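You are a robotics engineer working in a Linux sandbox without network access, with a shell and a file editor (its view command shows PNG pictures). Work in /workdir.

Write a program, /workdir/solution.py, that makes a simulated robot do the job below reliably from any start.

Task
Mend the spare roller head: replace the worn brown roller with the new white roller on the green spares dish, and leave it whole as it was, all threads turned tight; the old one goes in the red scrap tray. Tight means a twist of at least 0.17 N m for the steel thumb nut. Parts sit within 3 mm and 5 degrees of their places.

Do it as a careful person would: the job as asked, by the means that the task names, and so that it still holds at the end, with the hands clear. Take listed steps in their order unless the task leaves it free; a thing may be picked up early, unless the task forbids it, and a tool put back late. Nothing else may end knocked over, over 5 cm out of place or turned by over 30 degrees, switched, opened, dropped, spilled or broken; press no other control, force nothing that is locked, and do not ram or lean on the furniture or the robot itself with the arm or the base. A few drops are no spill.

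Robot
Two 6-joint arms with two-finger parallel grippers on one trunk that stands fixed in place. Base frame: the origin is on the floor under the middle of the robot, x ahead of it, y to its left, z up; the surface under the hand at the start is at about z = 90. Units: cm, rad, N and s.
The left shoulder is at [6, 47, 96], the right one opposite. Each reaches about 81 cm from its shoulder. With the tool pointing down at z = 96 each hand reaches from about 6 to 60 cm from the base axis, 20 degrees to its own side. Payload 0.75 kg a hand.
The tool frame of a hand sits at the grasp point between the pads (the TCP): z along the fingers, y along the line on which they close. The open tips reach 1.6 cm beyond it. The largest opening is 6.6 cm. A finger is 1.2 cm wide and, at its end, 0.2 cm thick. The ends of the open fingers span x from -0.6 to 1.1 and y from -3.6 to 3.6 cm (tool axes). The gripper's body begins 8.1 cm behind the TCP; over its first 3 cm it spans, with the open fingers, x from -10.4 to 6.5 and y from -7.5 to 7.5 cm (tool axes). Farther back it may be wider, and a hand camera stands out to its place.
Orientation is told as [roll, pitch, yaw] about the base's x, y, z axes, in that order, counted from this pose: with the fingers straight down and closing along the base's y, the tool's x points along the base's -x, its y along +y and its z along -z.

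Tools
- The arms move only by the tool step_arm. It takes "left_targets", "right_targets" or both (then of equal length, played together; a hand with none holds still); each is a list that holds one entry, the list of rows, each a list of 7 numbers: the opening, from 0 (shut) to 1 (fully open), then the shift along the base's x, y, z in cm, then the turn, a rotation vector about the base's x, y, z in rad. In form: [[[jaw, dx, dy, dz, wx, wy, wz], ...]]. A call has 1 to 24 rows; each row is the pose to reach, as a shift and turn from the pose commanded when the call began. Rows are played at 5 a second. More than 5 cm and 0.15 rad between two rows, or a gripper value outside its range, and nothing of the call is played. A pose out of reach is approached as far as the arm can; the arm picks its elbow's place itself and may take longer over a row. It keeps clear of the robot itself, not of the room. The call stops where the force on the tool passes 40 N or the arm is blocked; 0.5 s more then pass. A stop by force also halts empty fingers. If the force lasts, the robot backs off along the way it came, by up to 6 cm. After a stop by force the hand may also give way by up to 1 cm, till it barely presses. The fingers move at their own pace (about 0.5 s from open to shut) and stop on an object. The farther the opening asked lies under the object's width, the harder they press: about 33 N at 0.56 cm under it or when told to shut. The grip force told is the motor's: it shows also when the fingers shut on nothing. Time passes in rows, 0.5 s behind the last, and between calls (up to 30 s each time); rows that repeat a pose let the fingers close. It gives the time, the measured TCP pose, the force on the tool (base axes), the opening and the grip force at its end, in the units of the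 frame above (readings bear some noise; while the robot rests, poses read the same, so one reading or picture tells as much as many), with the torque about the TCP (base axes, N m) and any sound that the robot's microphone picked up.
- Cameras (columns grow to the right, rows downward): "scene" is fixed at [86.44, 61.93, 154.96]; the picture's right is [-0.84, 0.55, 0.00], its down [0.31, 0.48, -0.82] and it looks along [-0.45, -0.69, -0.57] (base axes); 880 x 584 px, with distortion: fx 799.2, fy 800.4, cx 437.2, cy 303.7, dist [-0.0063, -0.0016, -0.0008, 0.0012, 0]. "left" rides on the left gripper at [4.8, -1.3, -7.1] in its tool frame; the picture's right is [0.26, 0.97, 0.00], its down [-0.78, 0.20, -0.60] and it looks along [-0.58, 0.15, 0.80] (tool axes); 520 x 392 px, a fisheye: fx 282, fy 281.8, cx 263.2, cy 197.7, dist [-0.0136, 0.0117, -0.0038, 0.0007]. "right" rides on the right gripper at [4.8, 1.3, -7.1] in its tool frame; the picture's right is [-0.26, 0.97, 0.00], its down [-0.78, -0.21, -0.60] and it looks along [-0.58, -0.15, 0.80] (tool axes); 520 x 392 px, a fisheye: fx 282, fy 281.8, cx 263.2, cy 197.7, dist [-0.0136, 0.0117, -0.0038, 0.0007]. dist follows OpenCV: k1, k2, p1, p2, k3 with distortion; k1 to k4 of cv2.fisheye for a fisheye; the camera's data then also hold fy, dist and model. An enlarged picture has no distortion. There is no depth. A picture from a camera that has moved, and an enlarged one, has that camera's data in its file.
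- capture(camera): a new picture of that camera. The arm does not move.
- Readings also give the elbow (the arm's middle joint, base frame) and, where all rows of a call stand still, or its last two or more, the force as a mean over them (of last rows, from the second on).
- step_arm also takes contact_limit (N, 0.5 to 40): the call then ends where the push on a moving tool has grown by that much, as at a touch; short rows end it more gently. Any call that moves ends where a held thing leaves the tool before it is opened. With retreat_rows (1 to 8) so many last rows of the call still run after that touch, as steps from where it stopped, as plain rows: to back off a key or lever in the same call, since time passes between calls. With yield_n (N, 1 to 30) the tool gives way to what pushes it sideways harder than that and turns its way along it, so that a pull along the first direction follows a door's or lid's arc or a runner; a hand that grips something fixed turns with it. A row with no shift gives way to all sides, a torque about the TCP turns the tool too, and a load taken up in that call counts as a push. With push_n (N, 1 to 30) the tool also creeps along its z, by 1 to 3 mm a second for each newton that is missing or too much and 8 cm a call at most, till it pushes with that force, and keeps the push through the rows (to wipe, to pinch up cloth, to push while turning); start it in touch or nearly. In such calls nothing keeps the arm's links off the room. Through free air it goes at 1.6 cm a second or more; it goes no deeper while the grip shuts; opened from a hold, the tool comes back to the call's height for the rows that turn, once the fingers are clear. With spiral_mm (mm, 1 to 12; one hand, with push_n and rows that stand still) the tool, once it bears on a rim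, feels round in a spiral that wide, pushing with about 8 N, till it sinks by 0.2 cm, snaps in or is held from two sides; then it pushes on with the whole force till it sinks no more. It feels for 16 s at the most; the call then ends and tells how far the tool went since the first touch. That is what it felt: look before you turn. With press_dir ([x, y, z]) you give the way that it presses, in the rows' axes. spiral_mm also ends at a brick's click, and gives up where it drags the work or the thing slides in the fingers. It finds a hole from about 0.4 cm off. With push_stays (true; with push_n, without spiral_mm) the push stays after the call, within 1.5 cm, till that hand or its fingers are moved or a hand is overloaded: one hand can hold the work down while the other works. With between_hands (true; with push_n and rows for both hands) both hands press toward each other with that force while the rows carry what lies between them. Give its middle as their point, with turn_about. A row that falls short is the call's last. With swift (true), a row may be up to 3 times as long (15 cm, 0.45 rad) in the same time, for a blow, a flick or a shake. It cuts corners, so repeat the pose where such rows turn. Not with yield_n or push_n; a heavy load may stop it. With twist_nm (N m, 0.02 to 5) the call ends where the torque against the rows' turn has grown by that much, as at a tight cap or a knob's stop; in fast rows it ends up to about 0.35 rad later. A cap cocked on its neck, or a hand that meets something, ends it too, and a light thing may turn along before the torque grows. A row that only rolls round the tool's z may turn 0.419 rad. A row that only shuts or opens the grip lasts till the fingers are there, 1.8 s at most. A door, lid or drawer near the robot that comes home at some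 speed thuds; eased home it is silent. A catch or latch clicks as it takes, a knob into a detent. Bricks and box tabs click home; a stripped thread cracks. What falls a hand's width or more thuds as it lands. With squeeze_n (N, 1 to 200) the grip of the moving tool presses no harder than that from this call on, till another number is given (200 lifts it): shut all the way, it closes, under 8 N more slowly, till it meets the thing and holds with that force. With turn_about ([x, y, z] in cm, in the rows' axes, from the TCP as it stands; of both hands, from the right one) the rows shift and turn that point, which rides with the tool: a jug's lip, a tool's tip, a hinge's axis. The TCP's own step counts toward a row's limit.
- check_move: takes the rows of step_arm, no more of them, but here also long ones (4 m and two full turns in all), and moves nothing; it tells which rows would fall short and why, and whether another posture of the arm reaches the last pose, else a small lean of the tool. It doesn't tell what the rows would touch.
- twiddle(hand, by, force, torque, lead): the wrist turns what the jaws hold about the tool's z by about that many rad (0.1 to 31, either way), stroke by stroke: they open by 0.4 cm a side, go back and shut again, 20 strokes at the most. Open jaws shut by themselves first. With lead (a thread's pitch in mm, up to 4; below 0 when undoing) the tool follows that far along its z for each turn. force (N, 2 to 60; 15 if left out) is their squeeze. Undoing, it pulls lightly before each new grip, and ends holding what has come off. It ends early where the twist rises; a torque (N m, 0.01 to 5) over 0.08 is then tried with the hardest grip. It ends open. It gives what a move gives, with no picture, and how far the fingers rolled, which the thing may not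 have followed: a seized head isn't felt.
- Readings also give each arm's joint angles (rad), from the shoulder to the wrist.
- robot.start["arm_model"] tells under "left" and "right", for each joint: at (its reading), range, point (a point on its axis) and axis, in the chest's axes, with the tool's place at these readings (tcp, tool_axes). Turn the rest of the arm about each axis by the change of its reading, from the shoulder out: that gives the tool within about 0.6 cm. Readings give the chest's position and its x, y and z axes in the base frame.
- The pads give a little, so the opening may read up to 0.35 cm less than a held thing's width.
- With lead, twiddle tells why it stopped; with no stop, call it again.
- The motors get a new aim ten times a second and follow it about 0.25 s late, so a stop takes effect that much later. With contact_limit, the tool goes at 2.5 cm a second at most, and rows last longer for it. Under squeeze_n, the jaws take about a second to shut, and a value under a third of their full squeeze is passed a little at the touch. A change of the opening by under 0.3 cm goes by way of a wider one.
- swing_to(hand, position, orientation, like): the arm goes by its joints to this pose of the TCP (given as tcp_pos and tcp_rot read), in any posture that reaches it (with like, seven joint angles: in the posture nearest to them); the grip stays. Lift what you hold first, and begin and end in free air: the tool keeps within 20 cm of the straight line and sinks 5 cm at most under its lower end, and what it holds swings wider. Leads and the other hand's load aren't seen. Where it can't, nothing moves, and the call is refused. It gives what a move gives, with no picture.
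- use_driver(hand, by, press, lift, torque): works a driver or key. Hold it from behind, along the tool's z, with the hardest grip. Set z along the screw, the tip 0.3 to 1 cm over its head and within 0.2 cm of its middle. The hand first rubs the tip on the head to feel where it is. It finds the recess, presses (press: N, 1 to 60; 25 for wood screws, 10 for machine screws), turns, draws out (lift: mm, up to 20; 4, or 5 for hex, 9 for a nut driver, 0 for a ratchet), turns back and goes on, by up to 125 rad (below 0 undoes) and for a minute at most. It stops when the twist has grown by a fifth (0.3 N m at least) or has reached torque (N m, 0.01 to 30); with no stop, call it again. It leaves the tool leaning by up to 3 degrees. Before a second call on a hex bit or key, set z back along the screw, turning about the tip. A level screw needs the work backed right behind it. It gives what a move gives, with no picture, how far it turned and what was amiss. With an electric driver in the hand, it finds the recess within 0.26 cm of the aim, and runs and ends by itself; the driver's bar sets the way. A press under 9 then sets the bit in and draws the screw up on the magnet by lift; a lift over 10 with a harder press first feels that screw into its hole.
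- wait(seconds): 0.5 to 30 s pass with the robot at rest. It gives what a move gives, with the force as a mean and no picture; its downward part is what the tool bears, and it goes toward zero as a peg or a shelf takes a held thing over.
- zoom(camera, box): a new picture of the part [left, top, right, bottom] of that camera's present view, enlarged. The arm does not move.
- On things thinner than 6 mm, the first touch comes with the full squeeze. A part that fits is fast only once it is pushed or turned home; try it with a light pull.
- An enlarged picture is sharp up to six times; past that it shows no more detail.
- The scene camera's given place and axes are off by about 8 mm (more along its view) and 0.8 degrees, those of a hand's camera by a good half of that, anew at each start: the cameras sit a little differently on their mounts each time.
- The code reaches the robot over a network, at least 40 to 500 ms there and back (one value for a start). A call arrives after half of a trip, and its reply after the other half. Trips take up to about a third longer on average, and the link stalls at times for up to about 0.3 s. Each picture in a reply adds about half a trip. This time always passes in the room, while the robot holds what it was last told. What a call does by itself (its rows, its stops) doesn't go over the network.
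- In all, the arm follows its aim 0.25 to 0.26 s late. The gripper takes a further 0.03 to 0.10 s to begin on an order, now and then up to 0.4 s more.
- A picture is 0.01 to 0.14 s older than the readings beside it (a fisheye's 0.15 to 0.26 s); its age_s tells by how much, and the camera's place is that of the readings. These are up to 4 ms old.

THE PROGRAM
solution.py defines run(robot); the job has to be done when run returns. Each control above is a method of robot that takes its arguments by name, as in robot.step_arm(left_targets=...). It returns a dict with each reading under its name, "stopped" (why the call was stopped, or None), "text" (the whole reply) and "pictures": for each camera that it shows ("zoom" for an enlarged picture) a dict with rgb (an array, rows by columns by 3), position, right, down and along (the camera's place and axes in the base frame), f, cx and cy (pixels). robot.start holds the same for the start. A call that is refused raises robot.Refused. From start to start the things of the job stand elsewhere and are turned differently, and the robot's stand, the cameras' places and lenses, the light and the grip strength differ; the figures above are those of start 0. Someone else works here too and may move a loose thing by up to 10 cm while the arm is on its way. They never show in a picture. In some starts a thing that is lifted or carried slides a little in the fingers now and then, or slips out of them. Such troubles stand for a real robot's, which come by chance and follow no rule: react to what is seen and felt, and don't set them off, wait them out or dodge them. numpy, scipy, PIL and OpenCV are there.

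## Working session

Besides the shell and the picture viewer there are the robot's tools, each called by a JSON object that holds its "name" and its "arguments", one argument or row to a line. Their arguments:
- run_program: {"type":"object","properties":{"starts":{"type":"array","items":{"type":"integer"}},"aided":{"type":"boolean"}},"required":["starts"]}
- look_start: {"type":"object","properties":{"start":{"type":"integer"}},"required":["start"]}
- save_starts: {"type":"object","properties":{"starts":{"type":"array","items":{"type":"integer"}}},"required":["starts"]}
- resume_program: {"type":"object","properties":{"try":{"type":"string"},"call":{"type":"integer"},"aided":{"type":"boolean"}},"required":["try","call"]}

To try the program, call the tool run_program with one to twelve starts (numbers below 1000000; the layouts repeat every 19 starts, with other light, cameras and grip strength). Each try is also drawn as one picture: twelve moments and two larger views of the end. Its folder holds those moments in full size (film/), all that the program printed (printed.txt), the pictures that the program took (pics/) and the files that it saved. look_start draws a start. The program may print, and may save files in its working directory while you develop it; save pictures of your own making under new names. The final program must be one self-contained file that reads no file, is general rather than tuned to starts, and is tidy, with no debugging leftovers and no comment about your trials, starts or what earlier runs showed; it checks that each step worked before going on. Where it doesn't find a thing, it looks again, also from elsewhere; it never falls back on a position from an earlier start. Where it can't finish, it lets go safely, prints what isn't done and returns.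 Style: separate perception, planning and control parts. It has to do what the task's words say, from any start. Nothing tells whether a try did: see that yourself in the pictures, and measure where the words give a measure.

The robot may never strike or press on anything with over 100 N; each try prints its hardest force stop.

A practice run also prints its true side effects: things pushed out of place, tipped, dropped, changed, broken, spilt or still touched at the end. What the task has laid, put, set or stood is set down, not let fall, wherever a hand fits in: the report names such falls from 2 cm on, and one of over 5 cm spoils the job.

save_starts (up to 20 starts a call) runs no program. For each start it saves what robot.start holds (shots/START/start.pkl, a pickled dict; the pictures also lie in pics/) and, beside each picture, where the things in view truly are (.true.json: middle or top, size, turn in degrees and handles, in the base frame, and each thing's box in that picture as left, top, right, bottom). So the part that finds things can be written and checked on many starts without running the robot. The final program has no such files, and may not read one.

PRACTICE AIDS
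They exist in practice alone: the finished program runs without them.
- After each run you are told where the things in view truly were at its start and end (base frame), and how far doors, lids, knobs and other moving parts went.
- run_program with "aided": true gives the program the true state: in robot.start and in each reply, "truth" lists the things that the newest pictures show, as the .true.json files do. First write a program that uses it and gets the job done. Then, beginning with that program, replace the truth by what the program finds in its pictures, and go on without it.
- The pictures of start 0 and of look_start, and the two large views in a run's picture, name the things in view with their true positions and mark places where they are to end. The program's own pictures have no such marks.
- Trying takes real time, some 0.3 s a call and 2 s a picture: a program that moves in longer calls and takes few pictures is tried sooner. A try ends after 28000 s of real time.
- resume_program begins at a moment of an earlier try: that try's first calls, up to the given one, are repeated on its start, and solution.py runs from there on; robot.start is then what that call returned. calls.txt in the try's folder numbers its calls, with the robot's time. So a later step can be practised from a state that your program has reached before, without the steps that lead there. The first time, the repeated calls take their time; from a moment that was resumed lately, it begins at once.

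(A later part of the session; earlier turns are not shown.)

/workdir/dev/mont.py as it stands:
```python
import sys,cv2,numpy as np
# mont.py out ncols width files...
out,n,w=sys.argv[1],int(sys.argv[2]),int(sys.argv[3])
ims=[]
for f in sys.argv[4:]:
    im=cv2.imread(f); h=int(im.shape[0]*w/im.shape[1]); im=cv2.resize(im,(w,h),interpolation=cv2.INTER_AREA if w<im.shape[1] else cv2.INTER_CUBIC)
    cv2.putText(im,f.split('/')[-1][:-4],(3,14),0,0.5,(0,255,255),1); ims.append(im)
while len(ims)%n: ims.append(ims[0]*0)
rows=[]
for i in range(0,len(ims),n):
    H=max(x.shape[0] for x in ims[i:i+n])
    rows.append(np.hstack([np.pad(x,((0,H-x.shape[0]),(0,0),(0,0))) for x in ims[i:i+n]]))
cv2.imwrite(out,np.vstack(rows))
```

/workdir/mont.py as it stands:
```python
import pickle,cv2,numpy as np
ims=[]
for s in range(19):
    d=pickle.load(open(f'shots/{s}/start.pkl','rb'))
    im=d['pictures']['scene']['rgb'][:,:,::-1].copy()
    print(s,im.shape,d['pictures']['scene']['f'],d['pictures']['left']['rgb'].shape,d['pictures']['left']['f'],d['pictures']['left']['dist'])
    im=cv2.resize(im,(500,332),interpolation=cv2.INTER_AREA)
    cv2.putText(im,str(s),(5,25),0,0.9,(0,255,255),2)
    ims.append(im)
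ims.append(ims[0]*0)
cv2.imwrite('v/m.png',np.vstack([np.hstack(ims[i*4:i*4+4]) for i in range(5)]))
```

View /workdir/runs/043_start98/film.png

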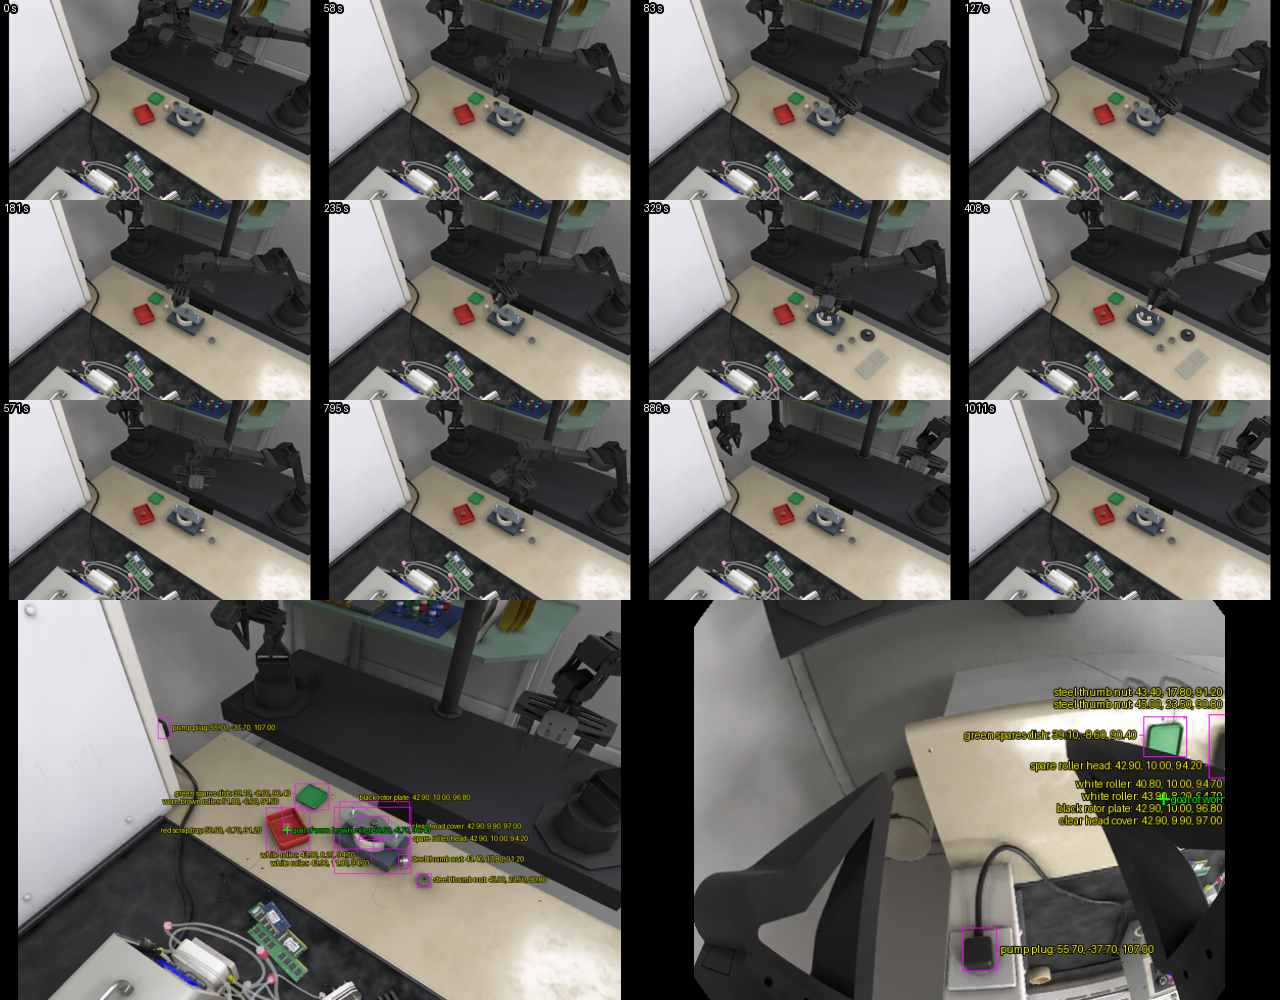

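```bash
cd /workdir; ls runs/043_start98/pics | grep png | awk -F_ '$1>=318 && $1<=372' | tr '\n' ' '; echo; sed -n 275,325p runs/043_start98/calls.txt | awk '{printf "%s:%s:%s ", $1,$2,$4}'; P=runs/043_start98/pics; python dev/mont.py /tmp/s98.png 5 300 $(ls $P/*.png | awk -F/ '{split($NF,a,"_"); if (a[1]>=326 && a[1]<=372) print}' | head -25); cat dev/m20_parts.py
```

```text
318_zoom.png 321_zoom.png 326_zoom.png 332_left.png 335_left.png 337_left.png 339_left.png 340_zoom.png 343_zoom.png 347_left.png 348_zoom.png 349_left.png 350_zoom.png 351_zoom.png 352_zoom.png 353_zoom.png 355_left.png 356_zoom.png 357_left.png 358_zoom.png 360_zoom.png 361_zoom.png 362_zoom.png 364_left.png 366_left.png 368_left.png 370_left.png 371_zoom.png 
275:475.4:step_arm 276:475.4:zoom 277:476.9:step_arm 278:478.1:step_arm 279:478.1:capture 280:479.4:zoom 281:485.1:step_arm 282:485.2:zoom 283:487.3:step_arm 284:488.3:step_arm 285:489.3:step_arm 286:491.0:step_arm 287:491.1:zoom 288:493.7:step_arm 289:495.1:step_arm 290:496.6:step_arm 291:497.4:swing_to 292:498.7:step_arm 293:498.8:capture 294:506.7:step_arm 295:506.8:capture 296:514.8:step_arm 297:514.9:capture 298:523.6:step_arm 299:523.7:capture 300:531.0:zoom 301:534.5:step_arm 302:534.6:zoom 303:537.9:step_arm 304:539.5:swing_to 305:541.9:step_arm 306:542.0:capture 307:542.2:zoom 308:542.4:capture 309:553.1:zoom 310:554.8:zoom 311:556.0:zoom 312:557.3:zoom 313:561.6:step_arm 314:561.6:capture 315:561.9:zoom 316:562.1:capture 317:570.9:zoom 318:572.1:zoom 319:573.4:zoom 320:574.6:zoom 321:577.6:step_arm 322:577.7:capture 323:584.5:step_arm 324:584.6:capture 325:591.0:step_arm 

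# ======================================================================================
# The things of the job. Each has its origin in the middle of its underside, z up.
# The head's x points at its raceway, its y along the line of the two studs.
# ======================================================================================

BENCH_Z = 90.0
BENCH_MIDDLE = np.array([40.0, 8.0, BENCH_Z])
STUD_Y, STUD_TOP = 5.2, 8.4
PIN_CIRCLE, PIN_TOP = 2.1, 6.3
PINS = [PIN_CIRCLE * np.array([np.cos(a), np.sin(a)]) for a in np.radians([180, 60, -60])]
ROLLER_SEAT, PLATE_SEAT, COVER_SEAT, NUT_SEAT = 3.6, 5.8, 6.5, 7.4
TRAY_FLOOR, BLOCK_TOP = 0.4, 3.0
FULL_OPENING = 6.6
PAD = np.array([0.35, 0, 1.2])  # the middle of the finger pads, in the tool's frame


def head_shape():
    solids = [slab(4.444, 6.702, 0.39, 2.906), Cylinder(0, 0, 2.893, 3.1, 3.56)]
    for y in (-STUD_Y, STUD_Y):
        solids += [Cylinder(0, y, 0.695, 2.95, COVER_SEAT), Cylinder(0, y, 0.28, COVER_SEAT, STUD_TOP, "top sides")]
    angles = np.linspace(-1.13, 1.13, 9)
    for a, b in zip(angles, angles[1:]):
        corners = ((3.318, a), (4.191, a), (4.191, b), (3.318, b))
        solids.append(prism([(r * np.cos(t), r * np.sin(t)) for r, t in corners], 2.95, 5.145, "top foot"))
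    return solids + [Cylinder(x, y, 0.22, ROLLER_SEAT, PIN_TOP, "top sides") for x, y in PINS]


def roller_shape(x=0.0, y=0.0, z=0.0):
    return [Cylinder(x, y, 0.79, z, z + 2.2), ring(x, y, 0.33, z + 2.2), ring(x, y, 0.33, z)]


def plate_shape(x=0.0, y=0.0, z=0.0):
    holes = [ring(x + dx, y + dy, 0.352, z + dz) for dx, dy in PINS for dz in (0, 0.556)]
    return [Cylinder(x, y, 2.905, z, z + 0.556), Cylinder(x, y, 0.794, z + 0.556, z + 1.915), *holes]


def cover_shape(x=0.0, y=0.0, z=0.0):
    return [slab(2.7, 6.6, z, z + 0.9, opaque=False), ring(x, y, 0.92, z + 0.9)]


def nut_shape(x=0.0, y=0.0, z=0.0):
    return [Cylinder(x, y, 0.74, z, z + 0.52, "foot sides"), Cylinder(x, y, 1.227, z + 0.52, z + 1.6),
            ring(x, y, 0.32, z + 1.6), ring(x, y, 0.32, z)]


def tray_shape():
    return [slab(3.5, 4.5, 0, 2.5, edges="top foot"), slab(3.15, 4.15, 2.4, 2.5, edges="top", opaque=False)]


def tray_walls():
    corners = np.array([(3.5, 4.5), (-3.5, 4.5), (-3.5, -4.5), (3.5, -4.5), (3.5, 4.5)])
    return [prism([a, b, 0.9 * b, 0.9 * a], 0, 2.5) for a, b in zip(corners, corners[1:])]


def side_wall(head):
    """The hood's side wall with its socket, beyond the right end of the head, as (solids, pose)."""
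    return [slab(30, 20, 0, 80)], pose((head[0] + 39, head[1] - 64, BENCH_Z))


def finger_shape(opening):
    """Both fingers in the tool's frame, with the edges that stand out in the hand camera."""
    solids = []
    for side in (-1, 1):
        def at(x, y, z):
            return x, side * (opening / 2 + y), z
        far, near, outer = at(-0.104, -0.01, 1.6), at(0.884, -0.01, 1.6), at(0.884, 0.152, 1.6)
        far_end, outer_end = at(-1.897, 0.491, -3.4), at(1.464, 1.53, -1.4)
        corners = [far, near, outer, at(-0.104, 0.152, 1.6), at(-2.614, 0.691, -5.4), at(2.237, 0.691, -5.4),
                   at(2.237, 3.367, -5.4), at(-2.614, 3.367, -5.4)]
        solids.append(Hull(corners, [(far, far_end), (far, near), (near, outer), (outer, outer_end)]))
        profile = ((2.2, -3.0), (3.3, -4.3), (3.4, -5.2), (2.6, -6.3), (2.6, -8.0), (-2.6, -8.0), (-2.6, -5.4))
        solids.append(Hull([at(x, y, z) for x, z in profile for y in (0.7, 2.9)]))
    return solids


def hand_outline(opening):
    """Points on the outside of a hand, in the tool's frame: fingers, rail and the two cameras."""
    tips, knuckles = np.array([(-0.1, 0.15, 1.6), (0.88, 0.15, 1.6)]), np.array([(-2.6, 3.4, -5.4), (3.4, 3.4, -5.0)])
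    finger = np.concatenate([tips + share * (knuckles - tips) for share in (0, 0.1, 0.2, 0.35, 0.5, 0.65, 0.8, 1)])
    finger = np.concatenate([finger, [(x, 0.7, z) for x, z in ((-1.9, -3.4), (2.2, -3.0), (-2.6, -5.4), (3.4, -5.0))]])
    finger[:, 1] += opening / 2
    rail = [(x, y, z) for x, z in ((-3.4, -11), (-3.4, -8.1), (0, -8.1), (3.4, -8.1), (3.4, -11))
            for y in np.linspace(-7.5, 7.5, 9)]
    cameras = [(x, y, z) for y in (-2.4, 0, 2.4)
               for x, z in ((6.5, -7.6), (4.8, -6.6), (-5.5, -10), (-7.5, -9.8), (-10.4, -10.8), (-10.4, -13.5))]
    return np.concatenate([finger, finger * (1, -1, 1), rail, cameras])


def is_brown(colour):
    return colour is not None and colour[2] < 0.7 * colour[0] and colour[1] > 0.45 * colour[0]


def is_white(colour):
    return colour is not None and colour.min() > max(0.7 * colour.max(), 80)


def is_grey(colour):
    return colour is not None and colour.min() + 10 > 0.6 * colour.max()


class Part:
    """A loose part: where it belongs on the head, and where it is.

    It is either `seated`, `rise` above its seat, or at `place`. If it is `lost`, it has to be sought near there,
    and is taken to have about the `heading` that it last had.
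    `misses` lists where it was sought in vain, and `failed_grips` the tool's poses that did not get it.
    A grip is the height of the pads' middle over the part's underside, and the width between them;
    `grip_offsets` are the places along its y at which it may be gripped.
    `tilts` are the angles from upright at which it rests, and from `loose_tilts` it tips into one of those;
    past `most_tilt` it is not met or looks the same.
    `turn_period` is 0 if it is round; `may_be` tells whether it may have a colour; searches sample it by `grain`.
    """

    turn_period, contrast, grain, most_tilt, may_be = 0.0, 1.0, 0.1, np.pi, staticmethod(is_grey)
    grip_offsets = (0,)

    def __init__(self, x, y, seated=True):
        self.seat = pose((x, y, self.seat_z))
        self.rims = np.concatenate([points for solid in self.shape() for points, _ in solid.samples(UP, 0.1)])
        self.seated, self.rise, self.place, self.lost = seated, 0.0, None, False
        self.heading, self.misses, self.failed_grips = 0.0, [], []

    def middle(self, place):
        return apply(place, UP * self.height / 2)

    def facing(self, place):
        """How squarely the part's end faces the origin: 1 if it is seen along its axis, 0 if from the side."""
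        return abs(unit(self.middle(place)) @ place[:3, 2])

    def outline(self, place):
        return apply(place, self.rims)

    def lowest(self, place):
        return self.outline(place)[:, 2].min()

    def stance(self, tilt):
        """The part's pose on a level surface, tipped about its y, with its middle over the origin."""
        tipped = pose(rotation=turn((0, tilt, 0))) @ pose(-UP * self.height / 2)
        return raised(tipped, -self.lowest(tipped))

    def stances(self, tilt):
        """That pose, turned about the vertical in all ways that look different."""
        period = 2 * np.pi if np.sin(tilt) > 0.1 else self.turn_period
        return turned(self.stance(tilt), period, min(np.pi / 8, 1.0 / self.radius))

    def attitudes(self):
        """The part's poses with its middle at the origin, leaning in all ways."""
        step, centred = min(0.35, 0.42 / np.sqrt(self.radius) + 0.1), pose(-UP * self.height / 2)
        leans = [tilt * turn(UP * azimuth)[0] for tilt in np.arange(0, self.most_tilt + 0.1, step)
                 for azimuth in np.linspace(0, 2 * np.pi, int(2 * np.pi * abs(np.sin(tilt)) / step) + 1, False)]
        yaws = turned(centred, self.turn_period, 1.0 / self.radius) if self.most_tilt < 1 else [centred]
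        return [pose(rotation=turn(lean)) @ yawed for lean in leans for yawed in yaws]

    def perches(self):
        """Poses, in the head's frame, like those in which the part may have come to rest on the head."""
        return [pose(UP * height) @ attitude for height in np.arange(1.8, 9.5, 1.8) for attitude in self.attitudes()]

    def aligned(self, place, other):
        """A pose of the part that looks the same as `place` and is as near to `other` as can be."""
        if self.most_tilt < np.pi and place[:3, 2] @ (other[:3, 2] + 0.3 * UP) < 0:
            place = place @ pose(UP * self.height, TOOL_DOWN)
        angle = yaw_of(inverse(place) @ other)
        return place @ upright(0, 0, 0, angle - (wrap(angle, self.turn_period) if self.turn_period else 0))


class Nut(Part):
    name, shape = "thumb nut", staticmethod(nut_shape)
    radius, height, seat_z, entry_z = 1.25, 1.6, NUT_SEAT, STUD_TOP
    top_grip, side_grip = (0.9, 2.45), (1.06, 2.45)
    tilts, loose_tilts = (0, np.pi / 2, np.pi), (0.15, 0.3, 1.85)
    undone = 0.0  # how far it has been screwed up its stud, by the count of the wrist's turns


class Cover(Part):
    name, shape = "cover", staticmethod(cover_shape)
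    radius, height, seat_z, entry_z = 7.1, 0.9, COVER_SEAT, STUD_TOP
    top_grip, side_grip = (0.55, 5.4), (0.45, 5.4)
    tilts, loose_tilts = (0,), ()
    turn_period, contrast, grain, most_tilt = np.pi, 2.5, 0.3, 0.9
    grip_offsets = (0, -2, 2, -3.5, 3.5, -5, 5)

    def perches(self):
        return [raised(yawed, height) @ pose(rotation=turn((dip, 0, 0))) for dip in (-0.2, 0, 0.2)
                for height in np.linspace(COVER_SEAT, STUD_TOP, 3) for yawed in turned(np.eye(4), np.pi, 0.07)]


class Plate(Part):
    name, shape = "rotor plate", staticmethod(plate_shape)
    radius, height, seat_z, entry_z = 2.9, 1.9, PLATE_SEAT, PIN_TOP
    top_grip, side_grip = (1.2, 1.6), (0.3, 5.8)
    tilts, loose_tilts = (0, 2.57, np.pi), (0.5, 1.0, 1.2)
    turn_period, grain = 2 * np.pi / 3, 0.13


class Roller(Part):
    name, shape = "roller", staticmethod(roller_shape)
    radius, height, seat_z, entry_z = 0.8, 2.2, ROLLER_SEAT, PIN_TOP
    top_grip, side_grip = (1.2, 1.6), (1.1, 1.6)
    tilts, loose_tilts = (0, np.pi / 2), (0.15, 0.3)
    contrast, most_tilt, may_be = 1.5, np.pi / 2, staticmethod(is_white)
```

View /tmp/s98.png

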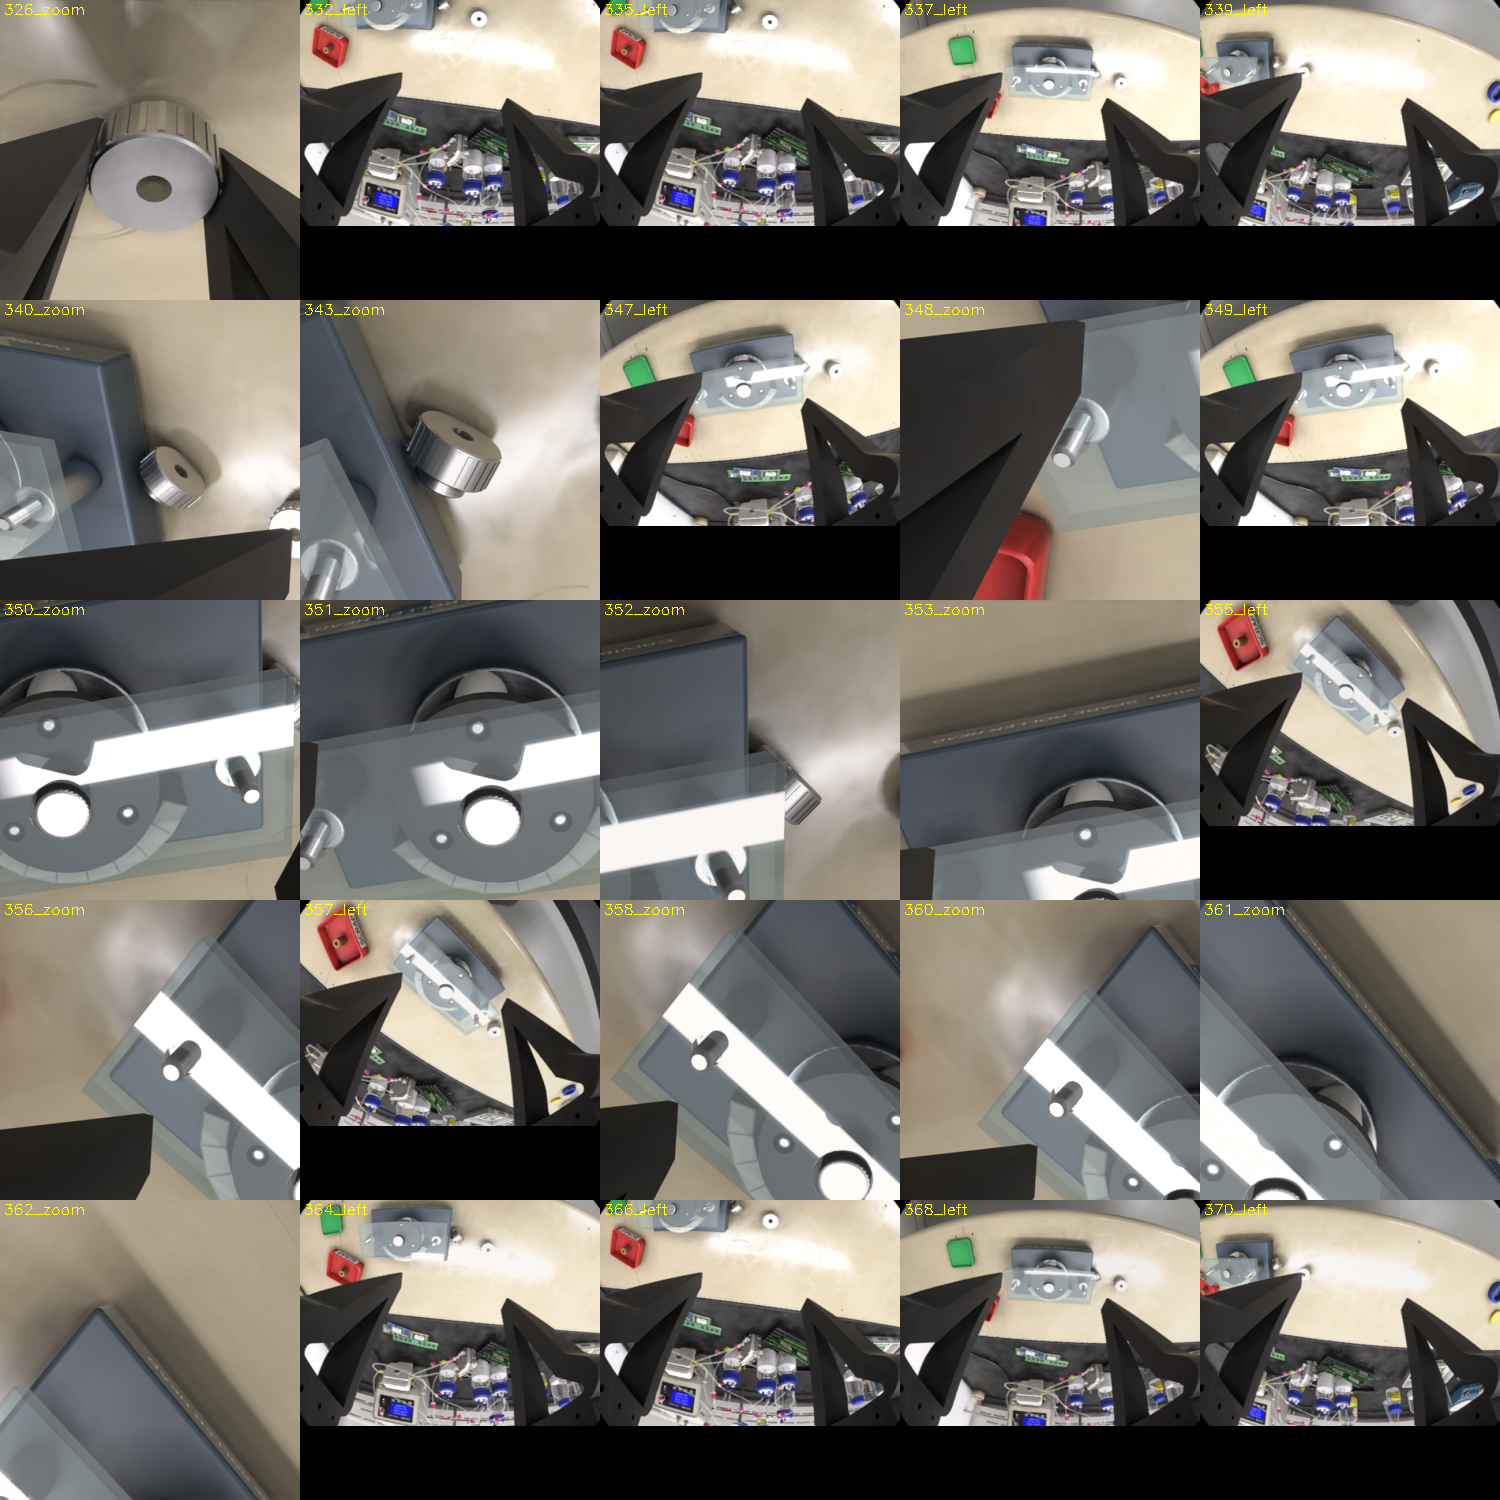

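```bash
cd /workdir; cat dev/m38_eye.py; cat dev/x_common.py; cat dev/build.sh
```

```text
# ======================================================================================
# Perception: what is known of the scene, and how a hand's camera keeps it up to date
# ======================================================================================


class Scene:
    """Poses are in the base frame, as the calibrated arms know it."""

    def __init__(self):
        self.head, self.head_lost, self.head_touched = None, True, False
        self.tray = None
        self.bare = np.zeros(CELLS.shape[:2], bool)
        self.nuts = [Nut(0, STUD_Y), Nut(0, -STUD_Y)]
        self.cover, self.plate = Cover(0, 0), Plate(0, 0)
        self.rollers = [Roller(*pin) for pin in PINS]
        self.worn, self.new = None, Roller(0, 0, seated=False)
        self.new.name, self.new.lost = "new roller", True
        self.parts = [*self.nuts, self.cover, self.plate, *self.rollers, self.new]

    def place_of(self, part):
        return raised(self.head @ part.seat, part.rise) if part.seated else part.place

    def head_solids(self, without=None):
        return head_shape() + [solid for part in self.parts if part.seated and part is not without
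                               for solid in part.shape(*(part.seat[:3, 3] + UP * part.rise))]

    def lying_about(self, without=None):
        return [part for part in self.parts
                if not part.seated and not part.lost and part.place is not None and part is not without]

    def bodies(self, without=None):
        """All that stands on the bench, as (solids, pose)."""
        bodies = [(part.shape(), part.place) for part in self.lying_about(without)]
        if self.tray is not None:
            bodies.append((tray_walls(), self.tray))
        return bodies + [(self.head_solids(without), self.head)]

    def site(self):
        return BENCH_MIDDLE if self.head is None else self.head[:3, 3]

    def obstacles(self, without=None):
        return self.bodies(without) + [side_wall(self.site())]

    def bench(self):
        """The cells of the bench as far as it has been seen, and a little beyond."""
        return surrounded_by(largest_patch(share_near(self.bare, 1.0) > 0.95), 3.0)

    def stands(self, part):
        """Tell whether a part is seated or upright on the bench."""
        return part.seated or (tilt_of(part.place) < 0.08 and part.place[2, 3] < BENCH_Z + 1.2)

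    def in_tray(self, part):
        if part not in self.lying_about() or self.tray is None:
            return False
        return (np.abs(apply(inverse(self.tray), part.middle(part.place))[:2]) < (3.2, 4.2)).all()


class Eye:
    """A hand's camera. It takes pictures from where the arm is."""

    def __init__(self, arm, scene):
        self.arm, self.scene = arm, scene

    def hand_in_front(self, margin=0.1):
        arm = self.arm
        load = [(arm.load.shape(), arm.mount @ arm.hold, margin)] if arm.load else []
        return [(finger_shape(arm.opening), arm.mount, margin), *load]

    def all_in_front(self, without=None):
        """What may hide things, as (solids, pose in the camera's frame, margin)."""
        back = inverse(self.arm.camera)
        bodies = [] if self.scene.head_lost else self.scene.bodies(without)
        return self.hand_in_front(0.15) + [(solids, back @ place, 0.1) for solids, place in bodies]

    def view(self, contrast=1.0):
        """A view of the bench; with a calibrated arm it also goes into the map of bare places."""
        arm, scene = self.arm, self.scene
        view = View(arm.capture(contrast), arm.camera, self.hand_in_front(0.2))
        if arm.calibration.lessons:
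            scene.bare = (scene.bare | view.bare) & ~(view.seen & view.vivid)
        return view

    def close_up(self, part, place, margin):
        """An enlarged picture of a part, posed in the camera's frame.

        Glare hides the clear cover's faint edges, so for that the plain picture serves if it is better exposed.
        """
        picture = self.arm.zoom(part.middle(place), part.radius + margin, part.contrast)
        rays = picture.rays(np.moveaxis(np.mgrid[:picture.width:8, :picture.height:8], 0, -1))
        if not isinstance(part, Cover) or picture.glare(rays) < 0.25:
            return picture
        plain = self.arm.capture(part.contrast)
        say('   glare %.2f %.2f' % (picture.glare(rays), plain.glare(rays)))
        return plain if plain.glare(rays) < 0.7 * picture.glare(rays) else picture

    def sight_fingers(self):
        arm = self.arm
        picture = arm.zoom(np.array([0, 0, 10.0]), 6.0)
        return fit_fingers(picture, inverse(picture.place) @ arm.reading)

    def spot_head(self):
        scene = self.scene
        place = find_head(self.view(), scene.head_solids())
        if place is not None:
            scene.head, scene.head_touched = upright(*place[:2, 3], BENCH_Z, yaw_of(place)), True
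        return place is not None

    def sight_head(self):
        """Correct the arm's calibration by the head, or the head's pose if that may have changed."""
        arm, scene = self.arm, self.scene
        fit = fit_head(arm.capture(), scene.head_solids(), inverse(arm.camera) @ scene.head,
                       apply(inverse(scene.head), arm.tool[:3, 3]), self.hand_in_front())
        scene.head_lost = fit is None
        if fit is None:
            raise Setback("the roller head is not where it was")

        def follow():
            seen = arm.camera @ fit.place
            scene.head, scene.head_touched = upright(*seen[:2, 3], BENCH_Z, yaw_of(seen)), False

        error = pose_error(arm.camera @ fit.place, scene.head)
        say('   head sup %.2f %d' % (fit.support, fit.count), error[:3], np.degrees(error[3:]), scene.head_touched)
        far_off = np.linalg.norm(error * (1, 1, 0, 0, 0, 15)) > 0.8
        moved = scene.head_touched or (far_off and arm.calibration.lessons > 2)
        if moved:
            follow()
        tool = inverse(fit.place) @ arm.mount
        carry, doubt = adjoint(inverse(tool)), fit.covariance + moved * np.diag([4.0, 4.0, 0, 0, 0, 0.02])
        arm.calibration.learn(arm.joints, arm.reading, scene.head @ tool, carry @ doubt @ carry.T)
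        if moved:
            follow()
        return fit.place

    def sight_seat(self, part):
        """Tell whether a part is on its pins or stud, and note how far above its seat."""
        scene, head = self.scene, self.sight_head()
        seat, others = head @ part.seat, self.hand_in_front() + [(scene.head_solids(part), head, 0.0)]
        picture = self.close_up(part, seat, 2.0)
        fit = fit_on_seat(picture, part, seat, others)
        say('   seat', part.name, 'sup %.2f' % fit.support, fit.count, as_vector(inverse(seat) @ fit.place), colour_of(picture, part, fit.place, others))
        if fit.support < 0.4 or not part.may_be(colour_of(picture, part, fit.place, others)):
            return False
        part.seated, part.lost, part.rise = True, False, max((inverse(seat) @ fit.place)[2, 3], 0.0)
        return True

    def sight_worn_roller(self):
        """Tell whether just one of the head's rollers is brown, and note which."""
        scene, head = self.scene, self.sight_head()
        picture = self.arm.zoom(apply(head, UP * PLATE_SEAT), 5.0)
        brown = [roller for roller in scene.rollers if is_brown(colour_of(
            picture, roller, head @ roller.seat, self.hand_in_front() + [(scene.head_solids(roller), head, 0.0)]))]
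        if len(brown) == 1:
            scene.worn = brown[0]
            scene.worn.name, scene.worn.may_be, scene.new.seat = "worn roller", is_brown, scene.worn.seat
        return len(brown) == 1

    def examine(self, part, place, doubt):
        """How well a part matches a close-up of a place, from 0 to 1, and its pose there."""
        arm, scene, others = self.arm, self.scene, self.all_in_front(part)
        picture = self.close_up(part, inverse(arm.camera) @ place, 1.5 + doubt)
        fit = fit_part(View(picture, arm.camera, others), part, place, doubt)
        as_before = pose(rotation=turn((0, -0.3, 0)) @ turn(UP * part.heading))
        seen = part.aligned(arm.camera @ fit.place, as_before if part.lost else place)
        say('   part', part.name, 'sup %.2f' % fit.support, fit.count, 'tilt %.2f' % tilt_of(seen), part.middle(seen), pose_error(seen, place), colour_of(picture, part, fit.place, others))
        middle = part.middle(seen)
        apart = room(middle, scene.bodies(part)) > min(part.height / 2 - 0.6, 0.2)
        possible = (fit.count > 50 * part.radius + 20 and apart and scene.bench()[cell_of(middle)]
                    and not is_mere_lines(part, fit) and part.may_be(colour_of(picture, part, fit.place, others)))
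        return fit.support * possible, levelled(seen) if tilt_of(seen) < 0.08 else seen

    def sight_part(self, part, least=0.45):
        """Tell whether a part is about where it is thought to be, and note exactly where."""
        support, seen = self.examine(part, part.place, 1.2)
        part.lost = support < least
        if part.lost:
            part.misses.append(part.middle(part.place))
        else:
            part.place = seen
        return not part.lost

    def suspects(self, part, view, on_head):
        """Where a part may be in a view, as (pose, how far off that may be, what else speaks for it)."""
        scene, view.others = self.scene, self.all_in_front(part)
        bodies, around = scene.bodies(part), share_near(scene.bare, part.radius + 4).clip(max=0.5)
        if isinstance(part, Cover):
            yield from ((place, 3.0, 0.2) for place in tinted_places(view, scene.bench()))
        else:
            yield from ((place, 0.8, 0.2 * around[cell_of(part.middle(place))])
                        for place in likely_places(view, part, scene.bench()) if room(part.middle(place), bodies) > 0)
        if on_head:
            yield from ((place, 0.8, 0.05) for place in likely_perches(view, part, scene.head, bodies))

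    def spot_part(self, part, view=None, on_head=False):
        """What looks like a part in a view, by default a new one, as (score, pose)."""
        finds, view = [], view or self.view(part.contrast)
        for place, doubt, credit in self.suspects(part, view, on_head):
            support, seen = self.examine(part, place, doubt)
            if support > 0.45:
                finds.append((support + credit, seen))
            if support + credit > 0.78:
                break
        return finds

    def sight_tray(self):
        """Tell whether the tray is seen, and note where."""
        tray = find_tray(self.view())
        if tray is not None:
            self.scene.tray = tray
        return tray is not None

    def vivid_share(self, point, radius):
        """How much of what is seen around a point has a strong colour, as the tray and the dish have."""
        view = self.view()
        near = view.seen & (distance_to(point) < radius)
        say('   vivid', near.sum(), view.vivid[near].sum())
        return view.vivid[near].sum() / max(near.sum(), 1)

    def sight_load(self):
        """Tell whether the load is seen in the fingers, and note how it sits there."""
        arm, part = self.arm, self.arm.load
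        picture = self.close_up(part, arm.mount @ arm.hold, 1.5)
        fit = fit_load(picture, part, arm.hold, arm.mount, [(finger_shape(arm.opening), arm.mount, 0.08)])
        say('   load', part.name, 'sup %.2f' % fit.support, fit.count, as_vector(inverse(arm.mount @ arm.hold) @ fit.place), arm.opening)
        if fit.support > 0.3:
            arm.hold = inverse(arm.mount) @ fit.place
        return fit.support > 0.3


# ---- dev only ----
import pickle,time,traceback
LOG=open('log.txt','w'); np.set_printoptions(precision=3,suppress=True,linewidth=200)
T0=time.time(); LINK=[None]; TRUE={}
def say(*a):
    l=LINK[0]
    if a[0] in('STEP','SETBACK') and l:
        a=(*a,'| call',l.n,'t %.0f real %.0f'%(l.readings['time_s'],time.time()-T0)); tr()
    print(*a,file=LOG,flush=True)
def extra(r): return [l for l in r['text'].split('\n') if not l.startswith(('left','right','chest','time'))]
_call=Link.call; Link.n=0
def _counted(self,name,**a):
    LINK[0]=self
    r=_call(self,name,**a); self.n+=1
    if self.readings['time_s']>DEADLINE: raise RuntimeError('deadline')
    if r.get('truth'): TRUE['now']=(self.n,[t for t in r['truth'] if 'centre' in t and any(k in t['name'] for k in('roller','nut','cover','plate','tray'))])
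    if 'sound' in r.get('text','') or 'heard' in r.get('text',''): say('   SOUND',self.n,[l[:150] for l in extra(r) if 'sound' in l or 'heard' in l])
    if r.get('stopped'): say('   STOP',self.n,r['stopped'][:150])
    return r
Link.call=_counted
def tr():
    if TRUE: say('   truth#%d'%TRUE['now'][0],' '.join('%s%s/%d/%d'%(t['name'].split()[-1] if 'brown' not in t['name'] else 'brown',tuple(t['centre']),t['yaw'],t['tilt']) for t in TRUE['now'][1]).replace(', ',','))
class _P(pickle.Pickler):
    def persistent_id(self,o):
        if callable(o) and getattr(o,'__module__',0)==__name__ and globals().get(getattr(o,'__name__',''),0) is o: return 'C'+o.__name__
        if o is ROBOT[0]: return 'R'
class _U(pickle.Unpickler):
    def persistent_load(self,p): return ROBOT[0] if p=='R' else globals()[p[1:]]
ROBOT=[None]
def checkpoint(job,name):
    link=job.arms[0].link; ROBOT[0]=link.robot; r=link.readings
    link.readings={k:v for k,v in r.items() if k not in('pictures','truth')}
    with open('ck_%s.pkl'%name,'wb') as f: _P(f).dump(job)
def restore(robot,path):
    ROBOT[0]=robot
    job=_U(open('/workdir/runs/'+path,'rb')).load(); job.arms[0].link.readings=robot.start; LINK[0]=job.arms[0].link
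    return job
RESUME=None; LAST=99; DEADLINE=1700
def run(robot):
    job,first=(restore(robot,RESUME),int(RESUME.split('_')[-1][:-4])) if RESUME else (Job(robot),0)
    LINK[0]=job.arms[0].link
    try:
        for i,(task,step) in list(enumerate(job.steps()))[first:LAST]:
            say('STEP',i,task); checkpoint(job,i)
            trouble=job.persist(step)
            if trouble: say('GAVE UP',trouble); print('gave up',i,trouble); break
        say('STEP','end'); job.finish()
    except BaseException: say(traceback.format_exc()); print('crash')
# record the inputs of the fits for offline replay
_init=Picture.__init__
def _init2(self,data,contrast=1.0): _init(self,data,contrast); self.contrast=contrast
Picture.__init__=_init2
def _gs(self):
    d=dict(self.__dict__); d.pop('tones'); d['rgb']=cv2.imencode('.png',d['rgb'])[1]; return d
def _ss(self,d):
    self.__dict__.update(d); self.rgb=cv2.imdecode(d['rgb'],1)
    self.tones=self.contrast*cv2.GaussianBlur(np.sqrt(self.rgb.astype(np.float32)+8),(0,0),0.7)
Picture.__getstate__=_gs; Picture.__setstate__=_ss
def _vgs(self): return (self.picture,self.camera,self.others)
def _vss(self,s): self.__init__(*s)
View.__getstate__=_vgs; View.__setstate__=_vss
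REC=open('fits.pkl','wb'); NREC=[0]
def _rec(f):
    def g(*a):
        r=f(*a); say('   #%d'%NREC[0],f.__name__) if r is None and f.__name__=='fit_head' else 0
        _P(REC).dump(dict(n=NREC[0],name=f.__name__,args=a,res=r,truth=TRUE.get('now'),call=LINK[0].n)); REC.flush(); NREC[0]+=1
        return r
    return g
for _n in('fit_head','fit_part','fit_on_seat','fit_load','find_tray','likely_places','likely_perches','tinted_places'): globals()[_n]=_rec(globals()[_n])
_fh=find_head
def find_head(view,solids):
    global fit_head
    keep,fit_head=fit_head,fit_head.__closure__[0].cell_contents
    try: return _rec(_fh)(view,solids)
    finally: fit_head=keep
_say=say
def say(*a):
    if TRUE and isinstance(a[0],str):
        if a[0].startswith(('   stroke','   grip ')) or a[0]=='   grip': a=(*a,' '.join('%.1f/%d'%(t['centre'][2],t['yaw']) for t in TRUE['now'][1] if 'nut' in t['name'] and t['centre'][2]>97))
    if isinstance(a[0],str) and a[0].startswith(('   head','   seat','   part','   load','   tray','   find_head')): a=(*a,'#%d'%(NREC[0]-1))
    _say(*a)
#!/bin/bash
# build.sh [extra.py]: concatenates the modules (and an experiment) into solution.py
cd /workdir/dev; cat m[0-9]*.py $1 > ../solution.py; python3 -m py_compile ../solution.py && echo built
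```

{"name": "save_starts", "arguments": {
  "starts": [98]
}}

```text
shots/98: start.pkl, pics/000_scene.true.json, pics/000_right.true.json, pics/000_left.true.json
```

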